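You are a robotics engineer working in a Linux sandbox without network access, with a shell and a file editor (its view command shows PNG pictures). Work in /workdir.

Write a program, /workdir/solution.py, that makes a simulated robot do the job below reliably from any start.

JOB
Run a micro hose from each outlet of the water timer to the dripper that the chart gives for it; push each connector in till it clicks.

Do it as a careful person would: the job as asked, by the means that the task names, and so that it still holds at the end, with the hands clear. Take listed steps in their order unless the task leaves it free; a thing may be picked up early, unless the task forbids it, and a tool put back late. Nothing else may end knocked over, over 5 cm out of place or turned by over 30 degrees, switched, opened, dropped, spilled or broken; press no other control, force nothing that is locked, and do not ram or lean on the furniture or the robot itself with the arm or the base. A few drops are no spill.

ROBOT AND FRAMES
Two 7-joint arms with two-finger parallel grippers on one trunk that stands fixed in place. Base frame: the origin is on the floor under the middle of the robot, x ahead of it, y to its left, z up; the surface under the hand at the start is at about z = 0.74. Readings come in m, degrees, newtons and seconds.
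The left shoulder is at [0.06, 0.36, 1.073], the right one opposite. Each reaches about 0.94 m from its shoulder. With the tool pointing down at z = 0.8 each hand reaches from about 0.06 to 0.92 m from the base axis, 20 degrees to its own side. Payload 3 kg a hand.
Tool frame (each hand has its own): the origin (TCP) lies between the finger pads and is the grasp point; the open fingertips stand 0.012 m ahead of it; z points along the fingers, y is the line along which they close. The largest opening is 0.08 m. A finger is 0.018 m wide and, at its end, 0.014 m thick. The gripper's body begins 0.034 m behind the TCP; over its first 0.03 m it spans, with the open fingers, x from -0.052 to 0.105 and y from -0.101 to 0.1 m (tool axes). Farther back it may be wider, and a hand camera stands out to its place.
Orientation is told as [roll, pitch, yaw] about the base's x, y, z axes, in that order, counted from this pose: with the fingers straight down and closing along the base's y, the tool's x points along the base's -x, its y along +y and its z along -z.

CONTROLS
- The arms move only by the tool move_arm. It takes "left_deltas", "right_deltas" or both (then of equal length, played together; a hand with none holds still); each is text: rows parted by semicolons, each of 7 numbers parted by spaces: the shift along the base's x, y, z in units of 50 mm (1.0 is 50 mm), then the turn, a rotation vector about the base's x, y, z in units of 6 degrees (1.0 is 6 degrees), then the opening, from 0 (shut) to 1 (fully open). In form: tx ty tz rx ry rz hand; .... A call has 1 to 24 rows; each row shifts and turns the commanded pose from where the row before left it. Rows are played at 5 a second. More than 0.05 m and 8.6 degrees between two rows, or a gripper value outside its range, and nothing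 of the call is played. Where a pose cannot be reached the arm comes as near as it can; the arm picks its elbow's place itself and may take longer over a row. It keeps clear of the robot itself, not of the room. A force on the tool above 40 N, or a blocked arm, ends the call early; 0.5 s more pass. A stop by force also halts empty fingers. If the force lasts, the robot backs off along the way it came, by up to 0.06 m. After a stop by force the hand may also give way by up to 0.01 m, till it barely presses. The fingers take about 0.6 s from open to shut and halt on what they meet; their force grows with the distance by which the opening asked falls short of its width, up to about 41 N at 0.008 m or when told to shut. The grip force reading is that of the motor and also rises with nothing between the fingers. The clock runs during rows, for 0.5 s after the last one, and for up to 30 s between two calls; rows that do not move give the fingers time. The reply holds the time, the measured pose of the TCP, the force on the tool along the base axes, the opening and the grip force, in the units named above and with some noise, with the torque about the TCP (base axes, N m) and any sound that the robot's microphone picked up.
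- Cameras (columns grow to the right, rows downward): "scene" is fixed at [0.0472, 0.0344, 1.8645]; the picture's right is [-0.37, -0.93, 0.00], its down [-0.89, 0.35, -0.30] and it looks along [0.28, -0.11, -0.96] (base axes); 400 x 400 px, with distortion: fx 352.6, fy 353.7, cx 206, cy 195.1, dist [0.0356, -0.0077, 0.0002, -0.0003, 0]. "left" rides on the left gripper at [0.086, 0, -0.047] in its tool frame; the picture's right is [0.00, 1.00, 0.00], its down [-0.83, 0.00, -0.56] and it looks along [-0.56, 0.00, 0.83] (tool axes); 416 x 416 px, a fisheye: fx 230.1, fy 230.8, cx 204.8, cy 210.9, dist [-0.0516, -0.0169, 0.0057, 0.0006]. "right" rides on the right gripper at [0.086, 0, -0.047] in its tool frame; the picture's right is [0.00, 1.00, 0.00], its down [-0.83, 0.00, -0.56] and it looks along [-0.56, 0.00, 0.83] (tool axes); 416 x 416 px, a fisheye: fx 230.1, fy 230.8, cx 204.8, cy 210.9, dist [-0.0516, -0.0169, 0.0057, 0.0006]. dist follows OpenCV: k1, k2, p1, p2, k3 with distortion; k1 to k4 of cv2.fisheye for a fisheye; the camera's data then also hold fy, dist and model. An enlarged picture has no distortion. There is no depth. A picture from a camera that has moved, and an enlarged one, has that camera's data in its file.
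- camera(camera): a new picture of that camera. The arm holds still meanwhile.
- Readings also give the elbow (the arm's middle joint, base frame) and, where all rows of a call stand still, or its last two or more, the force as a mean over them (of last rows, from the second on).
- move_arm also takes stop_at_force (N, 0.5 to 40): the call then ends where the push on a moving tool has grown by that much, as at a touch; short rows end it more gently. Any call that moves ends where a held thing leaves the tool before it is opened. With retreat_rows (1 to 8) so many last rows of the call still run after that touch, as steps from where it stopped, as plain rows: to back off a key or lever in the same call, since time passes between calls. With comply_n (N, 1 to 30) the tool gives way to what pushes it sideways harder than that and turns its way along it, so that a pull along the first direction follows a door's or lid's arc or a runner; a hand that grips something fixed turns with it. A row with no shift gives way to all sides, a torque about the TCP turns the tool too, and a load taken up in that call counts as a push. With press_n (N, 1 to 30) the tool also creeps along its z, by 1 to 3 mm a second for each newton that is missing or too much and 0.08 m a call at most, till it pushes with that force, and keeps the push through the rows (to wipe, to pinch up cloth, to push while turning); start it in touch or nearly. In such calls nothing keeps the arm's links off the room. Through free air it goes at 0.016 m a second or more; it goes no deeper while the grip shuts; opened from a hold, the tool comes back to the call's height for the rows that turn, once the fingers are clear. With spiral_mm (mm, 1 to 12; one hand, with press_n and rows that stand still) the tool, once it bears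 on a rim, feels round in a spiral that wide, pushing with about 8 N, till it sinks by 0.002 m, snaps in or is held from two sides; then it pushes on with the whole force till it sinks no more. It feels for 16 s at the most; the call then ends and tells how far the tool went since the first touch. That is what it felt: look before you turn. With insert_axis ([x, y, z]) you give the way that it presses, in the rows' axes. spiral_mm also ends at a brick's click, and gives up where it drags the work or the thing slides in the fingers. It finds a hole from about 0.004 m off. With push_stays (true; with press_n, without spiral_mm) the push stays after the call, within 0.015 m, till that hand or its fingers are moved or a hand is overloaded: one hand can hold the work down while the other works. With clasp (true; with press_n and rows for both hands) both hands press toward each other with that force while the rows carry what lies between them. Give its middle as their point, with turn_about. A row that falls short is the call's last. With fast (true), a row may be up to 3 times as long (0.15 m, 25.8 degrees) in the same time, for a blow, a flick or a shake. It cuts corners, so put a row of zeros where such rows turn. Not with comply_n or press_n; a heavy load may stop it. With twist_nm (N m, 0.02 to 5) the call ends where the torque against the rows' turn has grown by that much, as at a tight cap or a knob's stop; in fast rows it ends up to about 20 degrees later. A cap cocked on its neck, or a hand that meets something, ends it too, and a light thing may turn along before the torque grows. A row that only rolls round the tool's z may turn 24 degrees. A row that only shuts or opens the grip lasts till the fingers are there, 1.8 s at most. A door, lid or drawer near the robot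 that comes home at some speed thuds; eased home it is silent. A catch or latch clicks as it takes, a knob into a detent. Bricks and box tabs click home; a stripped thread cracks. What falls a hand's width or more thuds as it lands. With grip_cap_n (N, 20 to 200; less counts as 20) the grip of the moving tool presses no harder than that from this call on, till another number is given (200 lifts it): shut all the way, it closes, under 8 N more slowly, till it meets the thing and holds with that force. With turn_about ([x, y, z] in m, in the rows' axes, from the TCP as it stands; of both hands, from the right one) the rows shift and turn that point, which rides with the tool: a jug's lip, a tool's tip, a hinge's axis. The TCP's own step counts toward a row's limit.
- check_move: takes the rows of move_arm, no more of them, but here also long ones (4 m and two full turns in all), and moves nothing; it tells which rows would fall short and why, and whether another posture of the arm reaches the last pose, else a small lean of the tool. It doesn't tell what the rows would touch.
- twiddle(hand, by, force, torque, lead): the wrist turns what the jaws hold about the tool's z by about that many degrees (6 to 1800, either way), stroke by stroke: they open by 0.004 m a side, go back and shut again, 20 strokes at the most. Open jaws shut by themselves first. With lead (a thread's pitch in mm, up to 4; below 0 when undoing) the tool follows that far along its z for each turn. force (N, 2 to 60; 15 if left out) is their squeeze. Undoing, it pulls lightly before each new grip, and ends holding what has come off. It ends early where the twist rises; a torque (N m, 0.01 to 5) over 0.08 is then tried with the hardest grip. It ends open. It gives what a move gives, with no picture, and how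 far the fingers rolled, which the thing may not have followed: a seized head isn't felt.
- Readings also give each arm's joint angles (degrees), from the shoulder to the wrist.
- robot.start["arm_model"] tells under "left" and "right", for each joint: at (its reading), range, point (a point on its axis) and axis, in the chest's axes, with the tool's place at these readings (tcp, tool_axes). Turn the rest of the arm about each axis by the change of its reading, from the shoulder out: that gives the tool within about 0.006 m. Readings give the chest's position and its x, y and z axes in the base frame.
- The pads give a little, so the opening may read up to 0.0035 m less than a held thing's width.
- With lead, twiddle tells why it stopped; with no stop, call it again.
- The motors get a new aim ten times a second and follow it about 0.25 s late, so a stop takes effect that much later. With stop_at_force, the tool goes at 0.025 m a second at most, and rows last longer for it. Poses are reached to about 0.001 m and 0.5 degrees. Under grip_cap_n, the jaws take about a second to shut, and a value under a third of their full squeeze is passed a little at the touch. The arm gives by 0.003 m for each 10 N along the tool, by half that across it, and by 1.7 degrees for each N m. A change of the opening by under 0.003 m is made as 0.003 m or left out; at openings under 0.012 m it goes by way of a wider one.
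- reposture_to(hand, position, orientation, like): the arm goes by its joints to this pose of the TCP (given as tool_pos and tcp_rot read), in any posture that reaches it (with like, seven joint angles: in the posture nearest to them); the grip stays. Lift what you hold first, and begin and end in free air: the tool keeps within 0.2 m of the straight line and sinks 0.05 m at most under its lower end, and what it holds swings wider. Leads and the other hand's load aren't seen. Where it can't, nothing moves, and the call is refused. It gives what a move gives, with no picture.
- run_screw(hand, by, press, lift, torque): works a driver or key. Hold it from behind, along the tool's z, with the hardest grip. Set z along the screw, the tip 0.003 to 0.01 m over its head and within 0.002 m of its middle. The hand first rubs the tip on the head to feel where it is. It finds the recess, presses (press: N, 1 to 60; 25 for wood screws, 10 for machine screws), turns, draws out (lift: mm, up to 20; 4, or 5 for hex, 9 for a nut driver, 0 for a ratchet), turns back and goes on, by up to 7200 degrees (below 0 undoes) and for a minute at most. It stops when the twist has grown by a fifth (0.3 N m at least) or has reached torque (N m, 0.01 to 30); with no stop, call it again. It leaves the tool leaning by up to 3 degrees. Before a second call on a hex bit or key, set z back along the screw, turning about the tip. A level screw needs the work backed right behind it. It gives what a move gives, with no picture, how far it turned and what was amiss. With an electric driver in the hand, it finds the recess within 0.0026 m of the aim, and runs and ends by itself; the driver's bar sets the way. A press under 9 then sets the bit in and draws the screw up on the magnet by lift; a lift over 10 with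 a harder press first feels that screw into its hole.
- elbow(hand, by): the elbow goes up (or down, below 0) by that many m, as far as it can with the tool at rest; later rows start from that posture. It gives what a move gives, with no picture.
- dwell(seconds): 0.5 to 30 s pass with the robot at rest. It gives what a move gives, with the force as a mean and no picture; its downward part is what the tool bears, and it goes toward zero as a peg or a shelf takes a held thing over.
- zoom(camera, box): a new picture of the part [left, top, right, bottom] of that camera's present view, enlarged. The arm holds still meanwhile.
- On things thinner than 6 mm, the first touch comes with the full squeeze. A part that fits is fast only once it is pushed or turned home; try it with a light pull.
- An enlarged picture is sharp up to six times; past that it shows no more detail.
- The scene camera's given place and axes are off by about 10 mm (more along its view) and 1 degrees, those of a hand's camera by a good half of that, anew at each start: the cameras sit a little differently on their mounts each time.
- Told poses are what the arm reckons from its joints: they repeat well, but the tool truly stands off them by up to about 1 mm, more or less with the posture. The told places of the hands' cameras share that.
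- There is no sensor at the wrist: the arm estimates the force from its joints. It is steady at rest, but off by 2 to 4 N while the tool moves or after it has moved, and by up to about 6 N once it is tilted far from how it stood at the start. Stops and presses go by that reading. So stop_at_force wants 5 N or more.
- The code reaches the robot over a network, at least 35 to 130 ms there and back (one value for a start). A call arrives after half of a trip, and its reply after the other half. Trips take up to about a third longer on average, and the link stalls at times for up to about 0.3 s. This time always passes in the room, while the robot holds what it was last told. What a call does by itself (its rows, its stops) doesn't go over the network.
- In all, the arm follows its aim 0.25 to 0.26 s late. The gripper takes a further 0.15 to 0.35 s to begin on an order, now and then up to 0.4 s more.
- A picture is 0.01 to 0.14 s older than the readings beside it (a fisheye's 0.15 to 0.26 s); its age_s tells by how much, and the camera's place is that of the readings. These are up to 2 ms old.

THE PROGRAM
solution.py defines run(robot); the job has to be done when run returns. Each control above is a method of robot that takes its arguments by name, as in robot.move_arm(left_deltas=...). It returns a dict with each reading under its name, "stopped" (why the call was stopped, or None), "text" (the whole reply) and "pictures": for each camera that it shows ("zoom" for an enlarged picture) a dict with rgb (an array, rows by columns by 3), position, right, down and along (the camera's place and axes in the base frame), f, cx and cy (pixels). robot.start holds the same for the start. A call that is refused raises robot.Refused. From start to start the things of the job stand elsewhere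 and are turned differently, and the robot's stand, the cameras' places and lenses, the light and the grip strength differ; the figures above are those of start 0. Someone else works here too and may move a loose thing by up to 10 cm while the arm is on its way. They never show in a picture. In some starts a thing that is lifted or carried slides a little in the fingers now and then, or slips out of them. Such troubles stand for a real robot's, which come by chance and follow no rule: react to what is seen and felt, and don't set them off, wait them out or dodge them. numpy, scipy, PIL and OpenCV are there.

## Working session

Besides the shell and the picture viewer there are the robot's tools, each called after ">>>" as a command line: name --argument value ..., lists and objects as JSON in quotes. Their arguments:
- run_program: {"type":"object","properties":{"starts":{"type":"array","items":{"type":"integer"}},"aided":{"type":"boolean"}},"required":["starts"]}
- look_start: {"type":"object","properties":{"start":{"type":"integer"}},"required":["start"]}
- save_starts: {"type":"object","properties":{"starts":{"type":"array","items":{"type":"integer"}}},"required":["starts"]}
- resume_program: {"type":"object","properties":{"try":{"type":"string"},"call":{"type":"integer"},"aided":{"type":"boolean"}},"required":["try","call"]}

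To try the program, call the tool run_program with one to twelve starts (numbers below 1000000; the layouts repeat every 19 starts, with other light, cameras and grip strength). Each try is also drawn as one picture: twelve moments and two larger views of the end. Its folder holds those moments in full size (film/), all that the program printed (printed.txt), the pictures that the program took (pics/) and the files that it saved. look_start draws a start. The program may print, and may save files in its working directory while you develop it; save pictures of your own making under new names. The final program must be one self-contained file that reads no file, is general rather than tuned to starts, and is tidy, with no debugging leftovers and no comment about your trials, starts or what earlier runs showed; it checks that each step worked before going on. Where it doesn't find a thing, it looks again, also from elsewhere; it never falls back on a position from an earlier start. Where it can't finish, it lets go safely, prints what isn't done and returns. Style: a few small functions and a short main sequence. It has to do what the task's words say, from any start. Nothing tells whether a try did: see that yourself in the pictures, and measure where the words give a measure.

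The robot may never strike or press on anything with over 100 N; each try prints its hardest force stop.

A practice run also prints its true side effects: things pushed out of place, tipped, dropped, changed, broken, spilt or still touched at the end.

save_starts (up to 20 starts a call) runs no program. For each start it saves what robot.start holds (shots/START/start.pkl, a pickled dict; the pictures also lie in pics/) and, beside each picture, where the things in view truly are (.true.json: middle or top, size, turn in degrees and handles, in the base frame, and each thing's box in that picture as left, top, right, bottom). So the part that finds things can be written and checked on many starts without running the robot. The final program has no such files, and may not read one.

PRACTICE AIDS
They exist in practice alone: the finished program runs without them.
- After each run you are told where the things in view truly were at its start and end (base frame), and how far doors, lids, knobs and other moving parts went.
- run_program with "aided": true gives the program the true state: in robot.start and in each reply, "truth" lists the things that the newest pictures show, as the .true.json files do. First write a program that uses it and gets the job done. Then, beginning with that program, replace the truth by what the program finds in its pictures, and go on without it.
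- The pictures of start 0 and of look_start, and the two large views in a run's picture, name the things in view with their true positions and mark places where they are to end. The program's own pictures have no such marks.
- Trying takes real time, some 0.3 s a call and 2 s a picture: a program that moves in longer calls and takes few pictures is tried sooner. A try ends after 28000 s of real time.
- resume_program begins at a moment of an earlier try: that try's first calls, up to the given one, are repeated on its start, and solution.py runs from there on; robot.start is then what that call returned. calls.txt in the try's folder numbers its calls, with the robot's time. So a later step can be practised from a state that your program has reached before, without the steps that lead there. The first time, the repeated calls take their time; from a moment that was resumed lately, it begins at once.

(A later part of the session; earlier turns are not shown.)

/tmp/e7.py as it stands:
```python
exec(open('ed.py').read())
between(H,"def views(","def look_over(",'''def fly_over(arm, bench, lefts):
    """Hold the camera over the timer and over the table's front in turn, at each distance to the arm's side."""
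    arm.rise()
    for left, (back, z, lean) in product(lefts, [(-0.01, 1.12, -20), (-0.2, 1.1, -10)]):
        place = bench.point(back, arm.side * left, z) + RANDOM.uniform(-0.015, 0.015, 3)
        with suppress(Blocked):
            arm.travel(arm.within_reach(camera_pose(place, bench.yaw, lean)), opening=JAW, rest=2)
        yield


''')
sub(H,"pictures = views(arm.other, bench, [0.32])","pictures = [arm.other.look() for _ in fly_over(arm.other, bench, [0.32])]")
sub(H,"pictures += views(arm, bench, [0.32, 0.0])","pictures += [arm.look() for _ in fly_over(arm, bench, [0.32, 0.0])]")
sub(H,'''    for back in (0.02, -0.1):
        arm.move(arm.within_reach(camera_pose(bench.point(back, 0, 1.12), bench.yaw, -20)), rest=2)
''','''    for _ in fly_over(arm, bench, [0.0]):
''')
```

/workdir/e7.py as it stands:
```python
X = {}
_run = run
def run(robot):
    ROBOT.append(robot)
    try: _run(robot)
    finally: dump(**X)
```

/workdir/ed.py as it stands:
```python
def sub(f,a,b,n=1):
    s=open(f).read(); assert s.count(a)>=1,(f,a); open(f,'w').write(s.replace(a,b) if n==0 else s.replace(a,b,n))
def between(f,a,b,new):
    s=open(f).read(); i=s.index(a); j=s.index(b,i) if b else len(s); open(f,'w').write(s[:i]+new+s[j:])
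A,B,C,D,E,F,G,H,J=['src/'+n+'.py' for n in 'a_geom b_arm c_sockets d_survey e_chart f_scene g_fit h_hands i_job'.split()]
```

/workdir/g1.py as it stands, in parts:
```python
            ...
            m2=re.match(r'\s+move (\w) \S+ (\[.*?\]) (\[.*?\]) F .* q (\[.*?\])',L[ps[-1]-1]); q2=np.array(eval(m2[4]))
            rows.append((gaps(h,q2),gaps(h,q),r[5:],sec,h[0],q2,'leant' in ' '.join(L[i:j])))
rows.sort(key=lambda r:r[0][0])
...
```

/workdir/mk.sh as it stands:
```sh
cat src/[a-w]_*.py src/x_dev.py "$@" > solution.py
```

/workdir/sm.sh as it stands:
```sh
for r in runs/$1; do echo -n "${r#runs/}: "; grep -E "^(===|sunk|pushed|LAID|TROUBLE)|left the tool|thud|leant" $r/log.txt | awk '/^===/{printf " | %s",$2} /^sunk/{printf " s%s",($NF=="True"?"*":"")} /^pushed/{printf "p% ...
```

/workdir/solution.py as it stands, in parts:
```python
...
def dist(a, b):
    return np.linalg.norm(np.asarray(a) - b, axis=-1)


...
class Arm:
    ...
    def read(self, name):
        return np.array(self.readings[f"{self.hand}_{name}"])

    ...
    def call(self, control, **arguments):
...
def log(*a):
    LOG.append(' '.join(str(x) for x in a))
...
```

```bash
cd /workdir && awk '/^=== 0.468 -0.2 O3/{f=1} /^=== 0.468 -0.2 O4/{f=0} f' runs/041_start11/log.txt | grep -E -B4 -A1 "^room" | sed -E 's/  +/ /g; s/F \[.*w [0-9.]+//' | cut -c1-170
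```

```text
 move r 412.1 [0.3902, -0.2449, 0.9998] [0.4, -0.1, -0.3]  q [6, -31, 14, 160, 10, 51, 12] 
 move r 414.2 [0.4087, -0.3049, 0.9199] [0.1, -20.0, -0.1]  q [-14, -23, 37, 174, 42, 9, -18] 
 move r 417.4 [0.4592, -0.3051, 0.8533] [-0.4, -53.9, 0.4]  q [-56, -82, 116, 162, 164, 40, -69] 
 move r 418.6 [0.4586, -0.3049, 0.8438] [0.3, -47.2, -0.2]  q [-59, -79, 113, 161, 154, 43, -67] 
room 0.226
 move r 420.5 [0.4596, -0.3043, 0.8031] [-0.2, -49.7, 0.1]  q [-49, -99, 128, 159, 164, 46, -48] 
--
 move r 441.6 [0.3908, -0.2451, 0.9998] [0.0, -0.2, -0.1]  q [6, -31, 14, 160, 9, 51, 12] 
 move r 443.7 [0.4076, -0.3051, 0.9201] [0.0, -19.8, 0.2]  q [-14, -24, 38, 174, 43, 9, -18] 
 move r 447.0 [0.4593, -0.3051, 0.8532] [0.5, -54.1, -0.5]  q [-55, -83, 116, 162, 164, 41, -68] 
 move r 448.2 [0.4584, -0.3058, 0.8438] [-0.5, -47.1, 0.3]  q [-58, -80, 114, 161, 153, 43, -65] 
room 0.224
 move r 450.1 [0.4597, -0.3038, 0.8037] [0.3, -49.6, -0.3]  q [-49, -99, 128, 159, 164, 46, -48] 
--
 move r 471.3 [0.3899, -0.2454, 0.9997] [-0.3, 0.2, -0.4]  q [6, -31, 14, 159, 8, 51, 13] 
 move r 473.4 [0.4077, -0.3043, 0.9201] [0.3, -20.3, -0.1]  q [-13, -23, 37, 174, 43, 8, -18] 
 move r 476.5 [0.4612, -0.305, 0.854] [-0.2, -50.0, 0.2]  q [-63, -68, 109, 160, 159, 37, -82] 
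 move r 477.5 [0.4597, -0.3052, 0.8447] [-0.4, -43.1, 0.4]  q [-66, -64, 108, 159, 148, 36, -79] 
room 0.242
 move r 479.3 [0.46, -0.3051, 0.8028] [0.1, -46.3, -0.1]  q [-69, -71, 117, 156, 162, 39, -82] 
--
 move r 500.6 [0.3903, -0.2449, 0.9991] [0.0, 0.1, 0.0]  q [5, -31, 14, 159, 10, 51, 12] 
 move r 502.6 [0.4081, -0.3054, 0.9203] [0.0, -20.0, -0.1]  q [-14, -23, 38, 174, 43, 9, -18] 
 move r 505.8 [0.4587, -0.3047, 0.8534] [0.2, -53.9, -0.2]  q [-56, -81, 115, 162, 164, 40, -70] 
 move r 506.9 [0.4594, -0.3049, 0.844] [-0.1, -46.9, 0.1]  q [-60, -78, 113, 161, 153, 42, -68] 
room 0.228
 move r 509.5 [0.4595, -0.3044, 0.8033] [-0.2, -49.7, 0.0]  q [-50, -99, 128, 159, 164, 46, -48] 
```

```bash
cd /workdir && sed -i 's/rows.append((gaps(h,q2),gaps(h,q),r\[5:\],sec,h\[0\],q2,/rows.append((gaps(h,np.array(eval(re.search(r"q (\\[.*?\\])",L[ps[0]-1])[1]))),gaps(h,q),r[5:],sec,h[0],(q,np.array(eval(re.search(r"q (\\[.*?\\])",L[ps[0]-1])[1]))),/' g1.py && sed -i '$d' g1.py && cat >> g1.py <<'E'
for g2,g,r,sec,h,(q,q2),le in rows:
    if abs(q[4])>135 and g[4]<0.26: print(r,int(r.split('start')[1])%19,sec,h,'hover %.3f press %.3f'%(g[4],g2[4]),q[[0,1,3,4]].tolist(),q2[[0,1,3,4]].tolist(),'LEANT'*le)
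E
python g1.py
```

```text
355
034_start78 2 O3 r hover 0.205 press 0.198 [-40, -82, 164, 150] [-40, -88, 160, 162] LEANT
034_start77 1 O3 r hover 0.246 press 0.213 [-56, -74, 157, 150] [-47, -94, 156, 164] 
028_start40 2 O3 r hover 0.225 press 0.223 [-43, -77, 160, 139] [-43, -84, 155, 155] 
029_start54 16 O5 r hover 0.228 press 0.228 [96, -56, 162, -150] [100, -64, 162, -164] 
034_start73 16 O5 r hover 0.224 press 0.229 [96, -56, 163, -149] [100, -63, 162, -163] 
034_start73 16 O3 r hover 0.225 press 0.229 [88, -51, 162, -152] [91, -61, 162, -165] 
028_start40 2 O5 r hover 0.235 press 0.232 [-42, -74, 159, 147] [-42, -81, 156, 158] 
029_start59 2 O5 r hover 0.235 press 0.235 [-42, -74, 159, 147] [-43, -81, 155, 158] 
029_start54 16 O3 r hover 0.225 press 0.234 [88, -52, 162, -153] [93, -61, 161, -165] 
028_start46 8 O3 r hover 0.243 press 0.237 [-44, -69, 158, 148] [-42, -78, 156, 159] 
029_start41 3 O3 r hover 0.228 press 0.233 [97, -57, 162, -149] [103, -63, 161, -159] 
028_start52 14 O3 r hover 0.228 press 0.233 [98, -57, 162, -147] [102, -63, 161, -160] 
029_start39 1 O3 r hover 0.228 press 0.233 [98, -57, 162, -148] [101, -63, 161, -160] 
028_start45 7 O3 r hover 0.228 press 0.234 [98, -56, 162, -148] [102, -62, 161, -160] 
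028_start55 17 O3 r hover 0.228 press 0.234 [98, -56, 162, -148] [101, -62, 161, -159] 
034_start78 2 O5 r hover 0.236 press 0.239 [-43, -73, 159, 148] [-43, -81, 154, 160] 
034_start79 3 O3 r hover 0.248 press 0.238 [-56, -77, 156, 150] [-55, -84, 155, 164] 
034_start74 17 O5 r hover 0.258 press 0.249 [-51, -78, 153, 144] [-50, -86, 151, 159] 
034_start74 17 O3 r hover 0.246 press 0.251 [-56, -75, 157, 147] [-58, -80, 153, 158] 
028_start55 17 O5 r hover 0.258 press 0.252 [-52, -78, 153, 146] [-51, -85, 151, 158] 
034_start77 1 O5 r hover 0.258 press 0.252 [-52, -78, 153, 144] [-51, -85, 151, 157] 
028_start52 14 O5 r hover 0.258 press 0.252 [-51, -78, 153, 144] [-52, -85, 151, 156] 
029_start41 3 O5 r hover 0.260 press 0.255 [-52, -76, 153, 146] [-52, -84, 150, 158] 
029_start59 2 D5 r hover 0.219 press 0.241 [-85, -40, 157, 153] [-93, -47, 157, 161] 
028_start45 7 O5 r hover 0.259 press 0.256 [-52, -77, 153, 145] [-51, -85, 150, 160] 
034_start79 3 O5 r hover 0.258 press 0.256 [-52, -78, 153, 145] [-52, -85, 150, 157] 
029_start39 1 O5 r hover 0.260 press 0.258 [-52, -76, 153, 146] [-53, -83, 150, 157] 
028_start46 8 O5 r hover 0.255 press 0.260 [-41, -73, 154, 139] [-42, -79, 150, 152] 
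034_start78 2 D5 r hover 0.218 press 0.242 [-86, -39, 156, 147] [-93, -46, 156, 158] 
028_start40 2 D5 r hover 0.221 press 0.244 [-85, -41, 157, 149] [-92, -47, 156, 160] 
028_start46 8 D5 r hover 0.242 press 0.256 [-76, -50, 156, 152] [-80, -58, 155, 164] 
028_start51 13 D0 l hover 0.251 press 0.256 [-66, 60, 155, -136] [-61, 65, 155, -147] 
034_start76 0 O3 r hover 0.260 press 0.266 [-41, -72, 153, 138] [-43, -79, 148, 151] 
034_start70 13 D5 r hover 0.256 press 0.263 [-68, -58, 154, 146] [-68, -68, 153, 163] 
034_start76 0 D5 r hover 0.258 press 0.263 [-67, -60, 154, 150] [-69, -68, 153, 162] 
034_start72 15 D5 r hover 0.257 press 0.263 [-67, -59, 154, 150] [-69, -67, 153, 162] 
028_start40 2 D4 r hover 0.254 press 0.263 [-67, -60, 155, 148] [-70, -67, 153, 160] 
029_start43 5 D5 r hover 0.257 press 0.263 [-66, -59, 154, 149] [-68, -67, 153, 161] 
034_start78 2 D4 r hover 0.257 press 0.263 [-68, -59, 154, 148] [-70, -66, 153, 161] 
029_start59 2 D4 r hover 0.253 press 0.263 [-68, -57, 155, 149] [-71, -65, 153, 160] 
028_start51 13 D5 r hover 0.256 press 0.267 [-68, -58, 154, 150] [-70, -66, 152, 162] 
028_start53 15 D5 r hover 0.257 press 0.267 [-67, -59, 154, 148] [-70, -66, 152, 159] 
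029_start38 0 D5 r hover 0.258 press 0.267 [-66, -61, 154, 152] [-70, -66, 152, 159] 
028_start45 7 D5 r hover 0.249 press 0.275 [90, -45, 148, -150] [91, -58, 148, -159] 
028_start48 10 D5 r hover 0.234 press 0.265 [-92, -39, 146, 152] [-94, -48, 146, 161] 
029_start56 18 D5 r hover 0.245 press 0.271 [-89, -43, 147, 154] [-93, -51, 146, 162] 
034_start77 1 D5 r hover 0.172 press 0.209 [66, 22, 144, 156] [65, 30, 146, 161] 
034_start73 16 D5 r hover 0.138 press 0.171 [21, 11, 144, 160] [22, 18, 145, 163] 
034_start75 18 D5 r hover 0.233 press 0.264 [-92, -39, 146, 153] [-94, -47, 145, 160] 
029_start54 16 D5 r hover 0.139 press 0.168 [17, 11, 142, 158] [18, 17, 143, 160] 
```

```bash
cd /workdir && python - <<'E'
exec(open('ed.py').read())
between(B,'''        log('room',''','''    def call(''','''        forearm = np.linspace(self.read("elbow") - self.shoulder, wrist - points[0])
        log('room', '%.3f' % dist(np.maximum(forearm, [-1, -1, 0]), 0).min())  # dev
        return dist(np.maximum(forearm, [-1, -1, 0]), 0).min() < 0.214

''')
E
sh mk.sh e7.py; cp solution.py sol_042.py; python -c "import ast;ast.parse(open('solution.py').read())"; for r in runs/034_*; do echo -n "${r#runs/} "; awk '/^=== end/{f=1} f&&/^hole/{printf " %s",$2}' $r/log.txt; echo; done; cat e13.py; python - <<'E'
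print([(s,s%19) for s in range(81,120)])
E
```

```text
034_start69  -0.000 -0.000 -0.000 -0.000 -0.000 -0.000 0.000 -0.000 0.018 -0.000 0.001 0.047 -0.000 -0.000 -0.000 -0.000 -0.000 -0.000 0.029 -0.000 0.020 -0.000 -0.000 0.012
034_start70 
034_start71 
034_start72  -0.000 -0.000 -0.000 -0.000 -0.000 -0.000 0.027 -0.000 0.014 0.000 0.006 0.025 -0.000 -0.000 0.000 -0.000 -0.000 -0.000 0.022 0.013 0.001 0.019 0.008 0.000
034_start73  -0.000 -0.000 -0.000 -0.000 -0.000 -0.000 -0.000 0.000 0.005 0.005 0.018 0.000 -0.000 -0.000 -0.000 -0.000 -0.000 -0.000 0.000 0.002 0.002 0.001 -0.000 0.000
034_start74  -0.000 -0.000 -0.000 -0.000 -0.000 -0.000 0.012 0.000 0.024 0.073 0.057 0.029 -0.000 -0.000 -0.000 -0.000 -0.000 -0.000 0.027 -0.000 -0.000 -0.000 0.022 0.003
034_start75  -0.000 -0.000 -0.000 -0.000 -0.000 -0.000 0.033 -0.000 -0.000 0.000 0.026 0.000 -0.000 -0.000 -0.000 -0.000 -0.000 -0.000 -0.000 0.016 0.038 -0.000 0.029 0.024
034_start76  -0.000 -0.000 -0.000 -0.000 -0.000 -0.000 -0.000 0.019 0.094 0.014 0.021 0.013 0.000 0.000 0.000 0.000 -0.000 -0.000 0.000 0.000 0.000 0.044 -0.000 0.017
034_start77  -0.000 -0.000 -0.000 -0.000 -0.000 -0.000 0.002 -0.000 0.000 -0.000 0.014 0.029 -0.000 -0.000 -0.000 -0.000 -0.000 -0.000 0.014 -0.000 0.008 -0.000 -0.000 0.006
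034_start78  -0.000 -0.000 -0.000 -0.000 -0.000 -0.000 0.013 -0.000 0.001 0.027 0.032 0.014 -0.000 -0.000 -0.000 -0.000 -0.000 -0.000 0.000 -0.000 0.004 -0.000 0.002 0.048
034_start79  -0.000 -0.000 -0.000 -0.000 -0.000 0.041 0.000 -0.000 -0.000 0.023 0.002 0.009 -0.000 -0.000 -0.000 -0.000 -0.000 -0.000 0.013 -0.000 0.002 -0.000 0.000 0.000
034_start80  -0.000 -0.000 -0.000 -0.000 -0.000 -0.000 0.001 -0.000 -0.000 -0.000 -0.000 -0.000 -0.000 -0.000 -0.000 -0.000 -0.000 -0.000 -0.000 -0.000 0.017 -0.000 0.006 0.038
X = {}
_run = run
_connect = connect
def connect(arms, bench, chart):
    section('start'); open_holes(arms[1], bench)
    return _connect(arms, bench, chart)
def run(robot):
    ROBOT.append(robot)
    try: _run(robot)
    finally: dump(**X)
[(81, 5), (82, 6), (83, 7), (84, 8), (85, 9), (86, 10), (87, 11), (88, 12), (89, 13), (90, 14), (91, 15), (92, 16), (93, 17), (94, 18), (95, 0), (96, 1), (97, 2), (98, 3), (99, 4), (100, 5), (101, 6), (102, 7), (103, 8), (104, 9), (105, 10), (106, 11), (107, 12), (108, 13), (109, 14), (110, 15), (111, 16), (112, 17), (113, 18), (114, 0), (115, 1), (116, 2), (117, 3), (118, 4), (119, 5)]
```

```bash
cd /workdir && for r in runs/034_*; do echo -n "${r#runs/} "; awk '/^=== start/{f=1;next} /^===/{f=0} f&&/^hole/{printf " %.2f",$2}' $r/log.txt; echo; done
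```

```text
034_start69  0.28 0.26 0.29 0.29 0.29 0.27 0.45 0.48 0.51 0.51 0.54 0.39 0.20 0.19 0.17 0.17 0.15 0.15 0.23 0.29 0.43 0.45 0.28 0.47
034_start70  0.24 0.23 0.25 0.26 0.24 0.24 0.43 0.46 0.46 0.50 0.48 0.34 0.14 0.13 0.14 0.16 0.13 0.14 -0.00 0.12 0.24 0.34 0.15 0.16
034_start71 
034_start72  0.24 0.23 0.25 0.27 0.23 0.22 0.41 0.39 0.42 0.45 0.41 0.33 0.13 0.12 0.11 0.14 0.11 0.13 0.15 0.14 0.24 0.37 0.21 0.45
034_start73  0.24 0.23 0.24 0.25 0.23 0.23 0.38 0.34 0.39 0.36 0.39 0.35 0.16 0.14 0.17 0.25 0.14 0.14 -0.00 0.10 0.23 0.29 0.16 0.27
034_start74  0.27 0.25 0.26 0.27 0.25 0.26 0.47 0.40 0.50 0.48 0.46 0.40 0.17 0.17 0.17 0.30 0.14 0.15 0.01 0.12 0.29 0.41 0.01 0.48
034_start75  0.27 0.28 0.29 0.26 0.25 0.25 0.50 0.47 0.56 0.54 0.53 0.30 0.17 0.15 0.13 0.15 0.14 0.15 0.15 0.14 0.32 0.38 0.25 0.43
034_start76  0.24 0.25 0.28 0.27 0.22 0.22 0.53 0.52 0.56 0.56 0.52 0.30 0.13 0.12 0.14 0.15 0.11 0.12 -0.00 0.13 0.28 0.40 0.22 0.04
034_start77  0.29 0.28 0.26 0.27 0.28 0.26 0.42 0.39 0.48 0.44 0.47 0.39 0.17 0.16 0.17 0.31 0.15 0.16 0.17 0.15 0.36 0.42 0.24 0.52
034_start78  0.25 0.26 0.28 0.28 0.29 0.28 0.44 0.41 0.48 0.42 0.50 0.38 0.17 0.14 0.14 0.16 0.14 0.16 -0.00 0.11 0.27 0.33 0.20 0.07
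034_start79  0.29 0.28 0.28 0.29 0.27 0.26 0.43 0.38 0.48 0.48 0.53 0.37 0.16 0.15 0.14 0.16 0.14 0.15 0.17 0.11 0.30 0.38 0.21 0.46
034_start80  0.27 0.26 0.26 0.26 0.23 0.24 0.48 0.46 0.45 0.48 0.47 0.37 0.17 0.15 0.15 0.17 0.14 0.16 0.00 0.16 0.30 0.40 0.21 0.01
```

>>> run_program --starts '[97,92,87,99,84,81,82,83,86,90,96,71]'

```text
start 97: the program ran to its end; ended at 1473 s after 971 calls; force stops 0; side effects: none; picture: runs/042_start97/film.png
truly, at the start (base frame, m): micro hose middle [0.248, 0.149, 0.744]; hose connector middle [0.247, 0.336, 0.747], turned 180.0 degrees; hose connector middle [0.248, -0.037, 0.747], turned 180.0 degrees; micro hose middle [0.243, -0.416, 0.746]; hose connector middle [0.296, -0.242, 0.748], turned -122.0 degrees; hose connector middle [0.237, -0.601, 0.747], turned -171.0 degrees; micro hose middle [0.288, 0.09, 0.744]; hose connector middle [0.275, 0.276, 0.747], turned -177.0 degrees; hose connector middle [0.3, -0.096, 0.747], turned -177.0 degrees; micro hose middle [0.248, -0.291, 0.744]; hose connector middle [0.214, -0.107, 0.747], turned -179.0 degrees; hose connector middle [0.278, -0.477, 0.747], turned 177.0 degrees; micro hose middle [0.377, 0.126, 0.744]; hose connector middle [0.415, 0.308, 0.747], turned 168.0 degrees; hose connector middle [0.34, -0.057, 0.747], turned 168.0 degrees; micro hose middle [0.357, -0.355, 0.744]
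truly, at the end (base frame, m): micro hose middle [0.477, -0.289, 0.886]; hose connector middle [0.419, -0.213, 0.792], turned -10.0 degrees; hose connector middle [0.49, -0.375, 0.808], turned -180.0 degrees; micro hose middle [0.467, -0.094, 0.888]; hose connector middle [0.49, -0.015, 0.808], turned 0.0 degrees; hose connector middle [0.417, -0.171, 0.792], turned -150.0 degrees; micro hose middle [0.45, -0.256, 0.884]; hose connector middle [0.418, -0.255, 0.792], turned -96.0 degrees; hose connector middle [0.49, -0.195, 0.808], turned -178.0 degrees; micro hose middle [0.459, -0.009, 0.889]; hose connector middle [0.49, 0.075, 0.808], turned 1.0 degrees; hose connector middle [0.418, -0.087, 0.792], turned 163.0 degrees; micro hose middle [0.451, -0.052, 0.887]; hose connector middle [0.49, -0.105, 0.808], turned 0.0 degrees; hose connector middle [0.418, -0.045, 0.792], turned -117.0 degrees; micro hose middle [0.456, -0.207, 0.889]
All six hoses are plugged in.

start 92: the program ran to its end; ended at 1549 s after 1086 calls; force stops 0; side effects: none; picture: runs/042_start92/film.png
truly, at the start (base frame, m): micro hose middle [0.275, 0.078, 0.744]; hose connector middle [0.258, 0.264, 0.747], turned -175.0 degrees; hose connector middle [0.291, -0.107, 0.747], turned -175.0 degrees; micro hose middle [0.265, -0.44, 0.744]; hose connector middle [0.259, -0.254, 0.747], turned -179.0 degrees; hose connector middle [0.27, -0.627, 0.747], turned -179.0 degrees; micro hose middle [0.368, 0.095, 0.744]; hose connector middle [0.401, 0.278, 0.747], turned 172.0 degrees; hose connector middle [0.336, -0.089, 0.747], turned 171.0 degrees; micro hose middle [0.311, -0.441, 0.746]; hose connector middle [0.338, -0.257, 0.747], turned -90.0 degrees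; hose connector middle [0.31, -0.625, 0.747], turned -171.0 degrees; micro hose middle [0.378, 0.021, 0.745]; hose connector middle [0.361, 0.206, 0.748], turned -135.0 degrees; hose connector middle [0.388, -0.165, 0.747], turned 180.0 degrees; micro hose middle [0.324, -0.382, 0.744]
truly, at the end (base frame, m): micro hose middle [0.524, -0.341, 0.887]; hose connector middle [0.469, -0.263, 0.792], turned 0.0 degrees; hose connector middle [0.54, -0.425, 0.808], turned 179.0 degrees; micro hose middle [0.515, -0.308, 0.883]; hose connector middle [0.468, -0.305, 0.792], turned -61.0 degrees; hose connector middle [0.54, -0.245, 0.808], turned -180.0 degrees; micro hose middle [0.525, -0.147, 0.887]; hose connector middle [0.54, -0.065, 0.809], turned 0.0 degrees; hose connector middle [0.468, -0.221, 0.792], turned -122.0 degrees; micro hose middle [0.518, -0.258, 0.888]; hose connector middle [0.467, -0.179, 0.792], turned -31.0 degrees; hose connector middle [0.54, -0.335, 0.808], turned 179.0 degrees; micro hose middle [0.509, -0.095, 0.885]; hose connector middle [0.54, -0.155, 0.808], turned 2.0 degrees; hose connector middle [0.468, -0.095, 0.792], turned -149.0 degrees; micro hose middle [0.52, -0.058, 0.888]
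O3 right hand: the right hand did not get where it should
All six hoses are plugged in.

start 87: the program ran to its end; ended at 1608 s after 1083 calls; force stops 0; side effects: none; picture: runs/042_start87/film.png
truly, at the start (base frame, m): micro hose middle [0.493, 0.163, 0.746]; hose connector middle [0.459, 0.342, 0.747], turned -67.0 degrees; hose connector middle [0.5, -0.022, 0.747], turned -174.0 degrees; micro hose middle [0.506, -0.344, 0.744]; hose connector middle [0.48, -0.161, 0.747], turned -176.0 degrees; hose connector middle [0.538, -0.527, 0.747], turned -170.0 degrees; micro hose middle [0.494, 0.202, 0.746]; hose connector middle [0.519, 0.387, 0.747], turned 178.0 degrees; hose connector middle [0.454, 0.02, 0.747], turned -138.0 degrees; micro hose middle [0.569, -0.244, 0.746]; hose connector middle [0.497, -0.074, 0.747], turned -164.0 degrees; hose connector middle [0.683, -0.384, 0.748], turned -39.0 degrees; micro hose middle [0.579, 0.235, 0.744]; hose connector middle [0.601, 0.42, 0.747], turned 173.0 degrees; hose connector middle [0.558, 0.049, 0.747], turned 173.0 degrees; micro hose middle [0.603, -0.294, 0.744]
truly, at the end (base frame, m): micro hose middle [0.708, 0.091, 0.89]; hose connector middle [0.74, 0.175, 0.808], turned -1.0 degrees; hose connector middle [0.668, 0.013, 0.792], turned 178.0 degrees; micro hose middle [0.708, -0.192, 0.889]; hose connector middle [0.668, -0.113, 0.792], turned 28.0 degrees; hose connector middle [0.74, -0.275, 0.808], turned 179.0 degrees; micro hose middle [0.72, 0.006, 0.888]; hose connector middle [0.74, 0.085, 0.808], turned 1.0 degrees; hose connector middle [0.668, -0.071, 0.792], turned -120.0 degrees; micro hose middle [0.723, -0.125, 0.89]; hose connector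 middle [0.668, -0.155, 0.792], turned -59.0 degrees; hose connector middle [0.74, -0.095, 0.808], turned -148.0 degrees; micro hose middle [0.702, 0.048, 0.887]; hose connector middle [0.74, -0.005, 0.808], turned -1.0 degrees; hose connector middle [0.668, 0.055, 0.792], turned -151.0 degrees; micro hose middle [0.71, -0.114, 0.89]
All six hoses are plugged in.

start 99: the program ran to its end; ended at 1618 s after 1042 calls; force stops 0; side effects: none; picture: runs/042_start99/film.png
truly, at the start (base frame, m): micro hose middle [0.409, 0.111, 0.744]; hose connector middle [0.41, 0.298, 0.747], turned 179.0 degrees; hose connector middle [0.409, -0.075, 0.747], turned 179.0 degrees; micro hose middle [0.43, -0.362, 0.744]; hose connector middle [0.408, -0.177, 0.747], turned -174.0 degrees; hose connector middle [0.452, -0.548, 0.747], turned -174.0 degrees; micro hose middle [0.486, 0.156, 0.744]; hose connector middle [0.484, 0.343, 0.747], turned -180.0 degrees; hose connector middle [0.489, -0.03, 0.747], turned -180.0 degrees; micro hose middle [0.528, -0.347, 0.744]; hose connector middle [0.483, -0.166, 0.747], turned -167.0 degrees; hose connector middle [0.573, -0.528, 0.747], turned -167.0 degrees; micro hose middle [0.556, 0.096, 0.744]; hose connector middle [0.581, 0.281, 0.747], turned 172.0 degrees; hose connector middle [0.531, -0.089, 0.747], turned 172.0 degrees; micro hose middle [0.482, -0.238, 0.744]
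truly, at the end (base frame, m): micro hose middle [0.657, 0.041, 0.89]; hose connector middle [0.69, 0.125, 0.808], turned 0.0 degrees; hose connector middle [0.618, -0.038, 0.792], turned -179.0 degrees; micro hose middle [0.656, -0.241, 0.89]; hose connector middle [0.617, -0.163, 0.792], turned 0.0 degrees; hose connector middle [0.69, -0.325, 0.808], turned -180.0 degrees; micro hose middle [0.672, -0.045, 0.887]; hose connector middle [0.69, 0.035, 0.808], turned 1.0 degrees; hose connector middle [0.618, -0.121, 0.792], turned -150.0 degrees; micro hose middle [0.667, -0.159, 0.888]; hose connector middle [0.618, -0.079, 0.792], turned -30.0 degrees; hose connector middle [0.69, -0.235, 0.808], turned 179.0 degrees; micro hose middle [0.652, -0.002, 0.887]; hose connector middle [0.69, -0.055, 0.808], turned 0.0 degrees; hose connector middle [0.618, 0.005, 0.792], turned -155.0 degrees; micro hose middle [0.647, -0.199, 0.885]
All six hoses are plugged in.

start 84: the program ran to its end; ended at 1771 s after 1255 calls; force stops 1, the hardest at 40 N; side effects: none; picture: runs/042_start84/film.png
truly, at the start (base frame, m): micro hose middle [0.239, 0.117, 0.744]; hose connector middle [0.241, 0.304, 0.747], turned 179.0 degrees; hose connector middle [0.238, -0.069, 0.747], turned 179.0 degrees; micro hose middle [0.215, -0.331, 0.744]; hose connector middle [0.207, -0.145, 0.747], turned -178.0 degrees; hose connector middle [0.224, -0.518, 0.747], turned -178.0 degrees; micro hose middle [0.292, 0.149, 0.744]; hose connector middle [0.291, 0.335, 0.747], turned 180.0 degrees; hose connector middle [0.293, -0.038, 0.747], turned 180.0 degrees; micro hose middle [0.258, -0.346, 0.744]; hose connector middle [0.249, -0.16, 0.747],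 turned -178.0 degrees; hose connector middle [0.267, -0.532, 0.747], turned -178.0 degrees; micro hose middle [0.336, 0.09, 0.744]; hose connector middle [0.35, 0.276, 0.747], turned 175.0 degrees; hose connector middle [0.323, -0.096, 0.747], turned 175.0 degrees; micro hose middle [0.314, -0.375, 0.744]
truly, at the end (base frame, m): micro hose middle [0.479, -0.236, 0.884]; hose connector middle [0.418, -0.163, 0.792], turned -5.0 degrees; hose connector middle [0.49, -0.325, 0.808], turned 180.0 degrees; micro hose middle [0.451, -0.205, 0.887]; hose connector middle [0.49, -0.145, 0.808], turned 0.0 degrees; hose connector middle [0.418, -0.205, 0.792], turned 91.0 degrees; micro hose middle [0.457, -0.156, 0.89]; hose connector middle [0.419, -0.079, 0.792], turned 0.0 degrees; hose connector middle [0.49, -0.235, 0.808], turned 180.0 degrees; micro hose middle [0.463, 0.041, 0.89]; hose connector middle [0.49, 0.125, 0.808], turned 0.0 degrees; hose connector middle [0.419, -0.037, 0.792], turned -178.0 degrees; micro hose middle [0.453, 0.0, 0.888]; hose connector middle [0.49, -0.055, 0.809], turned 0.0 degrees; hose connector middle [0.418, 0.005, 0.792], turned -150.0 degrees; micro hose middle [0.472, -0.046, 0.888]
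D3 right hand: a hose lies out of reach
D3 right hand: a hose lies out of reach
O3 right hand: the connector is not held well
All six hoses are plugged in.

start 81: the program ran to its end; ended at 1389 s after 965 calls; force stops 0; side effects: none; picture: runs/042_start81/film.png
truly, at the start (base frame, m): micro hose middle [0.244, 0.146, 0.744]; hose connector middle [0.236, 0.332, 0.747], turned -178.0 degrees; hose connector middle [0.252, -0.04, 0.747], turned -178.0 degrees; micro hose middle [0.272, -0.343, 0.744]; hose connector middle [0.239, -0.16, 0.747], turned -170.0 degrees; hose connector middle [0.306, -0.527, 0.747], turned -170.0 degrees; micro hose middle [0.261, 0.225, 0.744]; hose connector middle [0.263, 0.038, 0.747], turned 180.0 degrees; micro hose middle [0.337, -0.347, 0.744]; hose connector middle [0.29, -0.166, 0.747], turned -166.0 degrees; hose connector middle [0.384, -0.527, 0.747], turned -166.0 degrees; micro hose middle [0.363, 0.203, 0.744]; hose connector middle [0.384, 0.389, 0.747], turned 173.0 degrees; hose connector middle [0.343, 0.018, 0.747], turned 173.0 degrees; micro hose middle [0.393, -0.315, 0.744]; hose connector middle [0.336, -0.137, 0.747], turned -163.0 degrees
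truly, at the end (base frame, m): micro hose middle [0.474, -0.19, 0.887]; hose connector middle [0.418, -0.113, 0.792], turned -18.0 degrees; hose connector middle [0.49, -0.275, 0.808], turned -178.0 degrees; micro hose middle [0.47, 0.089, 0.888]; hose connector middle [0.49, 0.175, 0.808], turned 0.0 degrees; hose connector middle [0.418, 0.013, 0.792], turned -180.0 degrees; micro hose middle [0.453, -0.108, 0.889]; hose connector middle [0.418, -0.029, 0.792], turned -25.0 degrees; hose connector middle [0.49, -0.185, 0.808], turned 179.0 degrees; micro hose middle [0.452, 0.056, 0.885]; hose connector middle [0.49, -0.005, 0.808], turned -1.0 degrees; hose connector middle [0.418, 0.055, 0.792], turned -160.0 degrees; micro hose middle [0.459, 0.004, 0.889]; hose connector middle [0.49, 0.085, 0.808], turned -1.0 degrees; hose connector middle [0.418, -0.071, 0.792], turned 180.0 degrees; micro hose middle [0.445, -0.154, 0.883]
All six hoses are plugged in.

start 82: the program ran to its end; ended at 1463 s after 1000 calls; force stops 0; side effects: none; picture: runs/042_start82/film.png
truly, at the start (base frame, m): micro hose middle [0.33, 0.138, 0.744]; hose connector middle [0.337, 0.324, 0.747], turned 177.0 degrees; hose connector middle [0.324, -0.049, 0.747], turned 177.0 degrees; micro hose middle [0.31, -0.357, 0.744]; hose connector middle [0.316, -0.171, 0.747], turned 178.0 degrees; hose connector middle [0.304, -0.544, 0.747], turned 177.0 degrees; micro hose middle [0.396, 0.138, 0.744]; hose connector middle [0.401, 0.324, 0.747], turned 178.0 degrees; hose connector middle [0.392, -0.049, 0.747], turned 178.0 degrees; micro hose middle [0.374, -0.328, 0.744]; hose connector middle [0.374, -0.141, 0.747], turned 180.0 degrees; hose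 connector middle [0.374, -0.514, 0.747], turned 180.0 degrees; micro hose middle [0.441, 0.108, 0.744]; hose connector middle [0.448, 0.294, 0.747], turned 177.0 degrees; hose connector middle [0.434, -0.079, 0.747], turned 177.0 degrees; micro hose middle [0.447, -0.324, 0.744]
truly, at the end (base frame, m): micro hose middle [0.569, -0.244, 0.888]; hose connector middle [0.518, -0.163, 0.792], turned -9.0 degrees; hose connector middle [0.59, -0.325, 0.808], turned 180.0 degrees; micro hose middle [0.572, 0.041, 0.887]; hose connector middle [0.59, 0.125, 0.808], turned 0.0 degrees; hose connector middle [0.518, -0.037, 0.792], turned 180.0 degrees; micro hose middle [0.57, -0.043, 0.887]; hose connector middle [0.59, 0.035, 0.808], turned 0.0 degrees; hose connector middle [0.517, -0.121, 0.792], turned -124.0 degrees; micro hose middle [0.565, -0.159, 0.889]; hose connector middle [0.518, -0.079, 0.792], turned -30.0 degrees; hose connector middle [0.59, -0.235, 0.808], turned -180.0 degrees; micro hose middle [0.559, 0.005, 0.884]; hose connector middle [0.59, -0.055, 0.808], turned 0.0 degrees; hose connector middle [0.518, 0.005, 0.792], turned -161.0 degrees; micro hose middle [0.554, -0.208, 0.882]
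All six hoses are plugged in.

start 83: the program ran to its end; ended at 1468 s after 1019 calls; force stops 0; side effects: none; picture: runs/042_start83/film.png
truly, at the start (base frame, m): micro hose middle [0.273, 0.087, 0.744]; hose connector middle [0.266, 0.274, 0.747], turned -179.0 degrees; hose connector middle [0.279, -0.099, 0.747], turned -178.0 degrees; micro hose middle [0.27, -0.358, 0.744]; hose connector middle [0.266, -0.172, 0.747], turned -179.0 degrees; hose connector middle [0.274, -0.545, 0.747], turned -180.0 degrees; micro hose middle [0.329, 0.076, 0.744]; hose connector middle [0.306, 0.261, 0.747], turned -173.0 degrees; hose connector middle [0.353, -0.109, 0.747], turned -174.0 degrees; micro hose middle [0.339, -0.391, 0.744]; hose connector middle [0.342, -0.204, 0.747], turned 179.0 degrees; hose connector middle [0.338, -0.578, 0.747], turned 179.0 degrees; micro hose middle [0.396, 0.043, 0.744]; hose connector middle [0.404, 0.229, 0.747], turned 177.0 degrees; hose connector middle [0.388, -0.144, 0.747], turned 177.0 degrees; micro hose middle [0.41, -0.387, 0.744]
truly, at the end (base frame, m): micro hose middle [0.521, -0.293, 0.888]; hose connector middle [0.468, -0.213, 0.792], turned -1.0 degrees; hose connector middle [0.54, -0.375, 0.808], turned 180.0 degrees; micro hose middle [0.52, -0.008, 0.888]; hose connector middle [0.54, 0.075, 0.808], turned 0.0 degrees; hose connector middle [0.468, -0.087, 0.792], turned -177.0 degrees; micro hose middle [0.522, -0.098, 0.887]; hose connector middle [0.54, -0.015, 0.808], turned 0.0 degrees; hose connector middle [0.468, -0.171, 0.792], turned -177.0 degrees; micro hose middle [0.517, -0.209, 0.888]; hose connector middle [0.468, -0.129, 0.792], turned -30.0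 degrees; hose connector middle [0.54, -0.285, 0.808], turned 179.0 degrees; micro hose middle [0.508, -0.045, 0.885]; hose connector middle [0.54, -0.105, 0.808], turned 0.0 degrees; hose connector middle [0.468, -0.045, 0.792], turned -150.0 degrees; micro hose middle [0.509, -0.26, 0.882]
All six hoses are plugged in.

start 86: the program ran to its end; ended at 1572 s after 1076 calls; force stops 0; side effects: none; picture: runs/042_start86/film.png
truly, at the start (base frame, m): micro hose middle [0.287, 0.114, 0.744]; hose connector middle [0.283, 0.301, 0.747], turned -179.0 degrees; hose connector middle [0.29, -0.072, 0.747], turned -179.0 degrees; micro hose middle [0.276, -0.34, 0.744]; hose connector middle [0.287, -0.154, 0.747], turned 176.0 degrees; hose connector middle [0.265, -0.526, 0.747], turned 176.0 degrees; micro hose middle [0.341, 0.146, 0.744]; hose connector middle [0.353, 0.332, 0.747], turned 176.0 degrees; hose connector middle [0.33, -0.04, 0.747], turned 176.0 degrees; micro hose middle [0.328, -0.279, 0.744]; hose connector middle [0.348, -0.094, 0.747], turned 173.0 degrees; hose connector middle [0.309, -0.465, 0.747], turned 173.0 degrees; micro hose middle [0.382, 0.167, 0.744]; hose connector middle [0.393, 0.353, 0.747], turned 176.0 degrees; hose connector middle [0.372, -0.02, 0.747], turned 176.0 degrees; micro hose middle [0.37, -0.34, 0.744]
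truly, at the end (base frame, m): micro hose middle [0.516, -0.243, 0.888]; hose connector middle [0.468, -0.163, 0.792], turned -13.0 degrees; hose connector middle [0.54, -0.325, 0.808], turned 180.0 degrees; micro hose middle [0.519, 0.042, 0.888]; hose connector middle [0.54, 0.125, 0.808], turned 0.0 degrees; hose connector middle [0.468, -0.037, 0.792], turned -160.0 degrees; micro hose middle [0.521, -0.047, 0.888]; hose connector middle [0.54, 0.035, 0.808], turned 1.0 degrees; hose connector middle [0.468, -0.121, 0.792], turned -176.0 degrees; micro hose middle [0.525, -0.174, 0.889]; hose connector middle [0.468, -0.205, 0.792], turned -41.0 degrees; hose connector middle [0.54, -0.145, 0.808], turned 180.0 degrees; micro hose middle [0.508, 0.004, 0.885]; hose connector middle [0.54, -0.055, 0.808], turned 1.0 degrees; hose connector middle [0.468, 0.005, 0.792], turned -150.0 degrees; micro hose middle [0.516, -0.158, 0.89]
All six hoses are plugged in.

start 90: the program ran to its end; ended at 1605 s after 1108 calls; force stops 0; side effects: none; picture: runs/042_start90/film.png
truly, at the start (base frame, m): micro hose middle [0.282, 0.055, 0.744]; hose connector middle [0.283, 0.242, 0.747], turned 179.0 degrees; hose connector middle [0.281, -0.131, 0.747], turned 179.0 degrees; micro hose middle [0.274, -0.392, 0.744]; hose connector middle [0.256, -0.207, 0.747], turned -175.0 degrees; hose connector middle [0.292, -0.578, 0.747], turned -175.0 degrees; micro hose middle [0.326, 0.046, 0.744]; hose connector middle [0.328, 0.232, 0.747], turned 179.0 degrees; hose connector middle [0.324, -0.141, 0.747], turned 179.0 degrees; micro hose middle [0.323, -0.389, 0.744]; hose connector middle [0.315, -0.202, 0.747], turned -178.0 degrees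; hose connector middle [0.332, -0.575, 0.747], turned -178.0 degrees; micro hose middle [0.401, 0.101, 0.744]; hose connector middle [0.442, 0.283, 0.747], turned 167.0 degrees; hose connector middle [0.36, -0.081, 0.747], turned 167.0 degrees; micro hose middle [0.423, -0.35, 0.744]
truly, at the end (base frame, m): micro hose middle [0.517, -0.292, 0.889]; hose connector middle [0.468, -0.213, 0.792], turned -13.0 degrees; hose connector middle [0.54, -0.375, 0.808], turned 180.0 degrees; micro hose middle [0.502, -0.259, 0.883]; hose connector middle [0.468, -0.255, 0.792], turned -29.0 degrees; hose connector middle [0.54, -0.195, 0.808], turned 180.0 degrees; micro hose middle [0.521, -0.094, 0.887]; hose connector middle [0.54, -0.015, 0.808], turned 0.0 degrees; hose connector middle [0.468, -0.171, 0.792], turned -125.0 degrees; micro hose middle [0.508, -0.01, 0.889]; hose connector middle [0.54, 0.075, 0.808], turned 0.0 degrees; hose connector middle [0.467, -0.087, 0.792], turned -178.0 degrees; micro hose middle [0.5, -0.051, 0.887]; hose connector middle [0.54, -0.105, 0.808], turned 0.0 degrees; hose connector middle [0.468, -0.045, 0.792], turned -162.0 degrees; micro hose middle [0.504, -0.209, 0.889]
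O3 right hand: the right hand did not get where it should
O5 right hand: the right hand did not get where it should
All six hoses are plugged in.

start 96: the program ran to its end; ended at 1506 s after 1054 calls; force stops 0; side effects: none; picture: runs/042_start96/film.png
truly, at the start (base frame, m): micro hose middle [0.36, 0.148, 0.746]; hose connector middle [0.413, 0.326, 0.747], turned 165.0 degrees; hose connector middle [0.311, -0.031, 0.747], turned -158.0 degrees; micro hose middle [0.288, -0.373, 0.746]; hose connector middle [0.305, -0.189, 0.748], turned -98.0 degrees; hose connector middle [0.275, -0.559, 0.747], turned 177.0 degrees; micro hose middle [0.347, 0.085, 0.747]; hose connector middle [0.366, 0.269, 0.747], turned 176.0 degrees; hose connector middle [0.283, -0.081, 0.749], turned -116.0 degrees; micro hose middle [0.308, -0.347, 0.744]; hose connector middle [0.263, -0.167, 0.747], turned -165.0 degrees; hose connector middle [0.348, -0.529, 0.747], turned -165.0 degrees; micro hose middle [0.345, 0.012, 0.748]; hose connector middle [0.274, 0.174, 0.748], turned -32.0 degrees; hose connector middle [0.344, -0.169, 0.747], turned 166.0 degrees; micro hose middle [0.416, -0.424, 0.744]
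truly, at the end (base frame, m): micro hose middle [0.515, -0.211, 0.889]; hose connector middle [0.468, -0.129, 0.792], turned -25.0 degrees; hose connector middle [0.54, -0.285, 0.808], turned -179.0 degrees; micro hose middle [0.52, -0.092, 0.888]; hose connector middle [0.54, -0.015, 0.808], turned 4.0 degrees; hose connector middle [0.468, -0.171, 0.792], turned -125.0 degrees; micro hose middle [0.506, -0.293, 0.89]; hose connector middle [0.468, -0.213, 0.792], turned 5.0 degrees; hose connector middle [0.54, -0.375, 0.808], turned -179.0 degrees; micro hose middle [0.506, -0.01, 0.89]; hose connector middle [0.54, 0.075, 0.808], turned 2.0 degrees; hose connector middle [0.467, -0.087, 0.792], turned 177.0 degrees; micro hose middle [0.498, -0.053, 0.887]; hose connector middle [0.54, -0.105, 0.808], turned 0.0 degrees; hose connector middle [0.468, -0.045, 0.792], turned -160.0 degrees; micro hose middle [0.497, -0.249, 0.885]
All six hoses are plugged in.

start 71: the program ran to its end; ended at 1641 s after 1084 calls; force stops 0; side effects: none; picture: runs/042_start71/film.png
truly, at the start (base frame, m): micro hose middle [0.282, 0.055, 0.744]; hose connector middle [0.283, 0.242, 0.747], turned 179.0 degrees; hose connector middle [0.281, -0.131, 0.747], turned 179.0 degrees; micro hose middle [0.274, -0.392, 0.744]; hose connector middle [0.256, -0.207, 0.747], turned -175.0 degrees; hose connector middle [0.292, -0.578, 0.747], turned -175.0 degrees; micro hose middle [0.326, 0.046, 0.744]; hose connector middle [0.328, 0.232, 0.747], turned 179.0 degrees; hose connector middle [0.324, -0.141, 0.747], turned 179.0 degrees; micro hose middle [0.323, -0.389, 0.744]; hose connector middle [0.315, -0.202, 0.747], turned -178.0 degrees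; hose connector middle [0.332, -0.575, 0.747], turned -178.0 degrees; micro hose middle [0.401, 0.101, 0.744]; hose connector middle [0.442, 0.283, 0.747], turned 167.0 degrees; hose connector middle [0.36, -0.081, 0.747], turned 167.0 degrees; micro hose middle [0.423, -0.35, 0.744]
truly, at the end (base frame, m): micro hose middle [0.52, -0.292, 0.888]; hose connector middle [0.468, -0.213, 0.792], turned -10.0 degrees; hose connector middle [0.54, -0.375, 0.808], turned 180.0 degrees; micro hose middle [0.508, -0.26, 0.882]; hose connector middle [0.468, -0.255, 0.792], turned -1.0 degrees; hose connector middle [0.54, -0.195, 0.808], turned 180.0 degrees; micro hose middle [0.518, -0.093, 0.888]; hose connector middle [0.54, -0.015, 0.808], turned 2.0 degrees; hose connector middle [0.468, -0.171, 0.792], turned -151.0 degrees; micro hose middle [0.509, -0.008, 0.889]; hose connector middle [0.54, 0.075, 0.808], turned 3.0 degrees; hose connector middle [0.468, -0.087, 0.792], turned 178.0 degrees; micro hose middle [0.501, -0.051, 0.887]; hose connector middle [0.54, -0.105, 0.809], turned 1.0 degrees; hose connector middle [0.468, -0.045, 0.792], turned -149.0 degrees; micro hose middle [0.51, -0.209, 0.889]
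All six hoses are plugged in.
```

```bash
cd /workdir; sh sm.sh '042_*'; grep -h "^chart" runs/042_*/log.txt | sort | uniq -c; for r in runs/042_*; do echo -n "${r#runs/} room min: "; grep "^room" $r/log.txt | awk '{print $2}' | sort -n | head -2 | tr '\n' ' '; echo "stuck $(grep -c ^stuck $r/log.txt) refused $(grep -c ^refused $r/log.txt)"; done; ls runs/042_start84
```

```text
042_start71:  | D0 sp* | D5 sp* | D1 sp* | D4 sp* | D2 s* | D3 L s* | O2 L sp* | O3 L sp* | O1 L s* | O4 sp* | O0 L L sp* | O5 L L sp* | end
042_start81:  | D0 s* | D5 sp* | D1 sp* | D4 sp* | D2 L s* | D3 s* | O2 s* | O3 L sp* | O1 sp* | O4 sp* | O0 L sp* | O5 L L sp* | end
042_start82:  | D0 sp* | D5 sp* | D1 s* | D4 sp* | D2 s* | D3 sp* | O2 sp* | O3 L sp* | O1 L s* | O4 L sp* | O0 L sp* | O5 L L s* | end
042_start83:  | D0 s* | D5 sp* | D1 sp* | D4 sp* | D2 s* | D3 s* | O2 L sp* | O3 L s* | O1 sp* | O4 L s* | O0 L sp* | O5 L L sp* | end
042_start84:  | D0 s* | D5 sp* | D1 L s* | D4 L s* | D2 s* | D3 T L T s* | O2 L s* | O3 L T sp* | O1 sp* | O4 L sp* | O0 L L spp* | O5 L L s* | end
042_start86:  | D0 s* | D5 s* | D1 s* | D4 sp* | D2 sp* | D3 L s* | O2 L sp* | O3 L s s* | O1 s* | O4 L sp* | O0 L L sp* | O5 L L s* | end
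042_start87:  | D0 s* | D5 sp* | D1 sp* | D4 sp* | D2 s* | D3 L s* | O2 L s* | O3 L sp* | O1 L s* | O4 sp* | O0 L L sp* | O5 L L sp* | end
042_start90:  | D0 sp* | D5 sp* | D1 sp* | D4 sp* | D2 sp* | D3 L sp* | O2 s* | O3 SLIP T s* | O1 L s* | O4 sp* | O0 L L sp* | O5 L SLIP T L sp* | end
042_start92:  | D0 s* | D5 sp* | D1 s* | D4 sp* | D2 sp* | D3 L s* | O2 L sp* | O3 T sp* | O1 L sp* | O4 L sp* | O0 L s* | O5 L L sp* | end
042_start96:  | D0 sp* | D5 sp* | D1 sp* | D4 L sp* | D2 s* | D3 s* | O2 sp* | O3 L s* | O1 L s* | O4 L s* | O0 L sp* | O5 L L sp* | end
042_start97:  | D0 sp* | D5 sp* | D1 L s* | D4 s* | D2 s* | D3 L s* | O2 sp* | O3 L sp* | O1 sp* | O4 s* | O0 L sp* | O5 L sp* | end
042_start99:  | D0 s* | D5 sp* | D1 s* | D4 sp* | D2 s* | D3 sp* | O2 sp* | O3 L sp* | O1 L s* | O4 L sp* | O0 L sp* | O5 L L L sp* | end
     12 chart [np.int64(2), np.int64(0), np.int64(4), np.int64(1), np.int64(5), np.int64(3)]
042_start71 room min: 0.249 0.262 stuck 0 refused 0
042_start81 room min: 0.223 0.258 stuck 0 refused 0
042_start82 room min: 0.265 0.281 stuck 0 refused 0
042_start83 room min: 0.229 0.261 stuck 4 refused 1
042_start84 room min: 0.237 0.238 stuck 0 refused 0
042_start86 room min: 0.267 0.274 stuck 0 refused 0
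042_start87 room min: 0.320 0.325 stuck 0 refused 0
042_start90 room min: 0.228 0.259 stuck 4 refused 1
042_start92 room min: 0.230 0.233 stuck 2 refused 0
042_start96 room min: 0.249 0.258 stuck 0 refused 1
042_start97 room min: 0.207 0.212 stuck 1 refused 0
042_start99 room min: 0.311 0.314 stuck 0 refused 0
calls.txt
extra.pkl
film
film.png
log.txt
out.pkl
pics
printed.txt
solution.py
```

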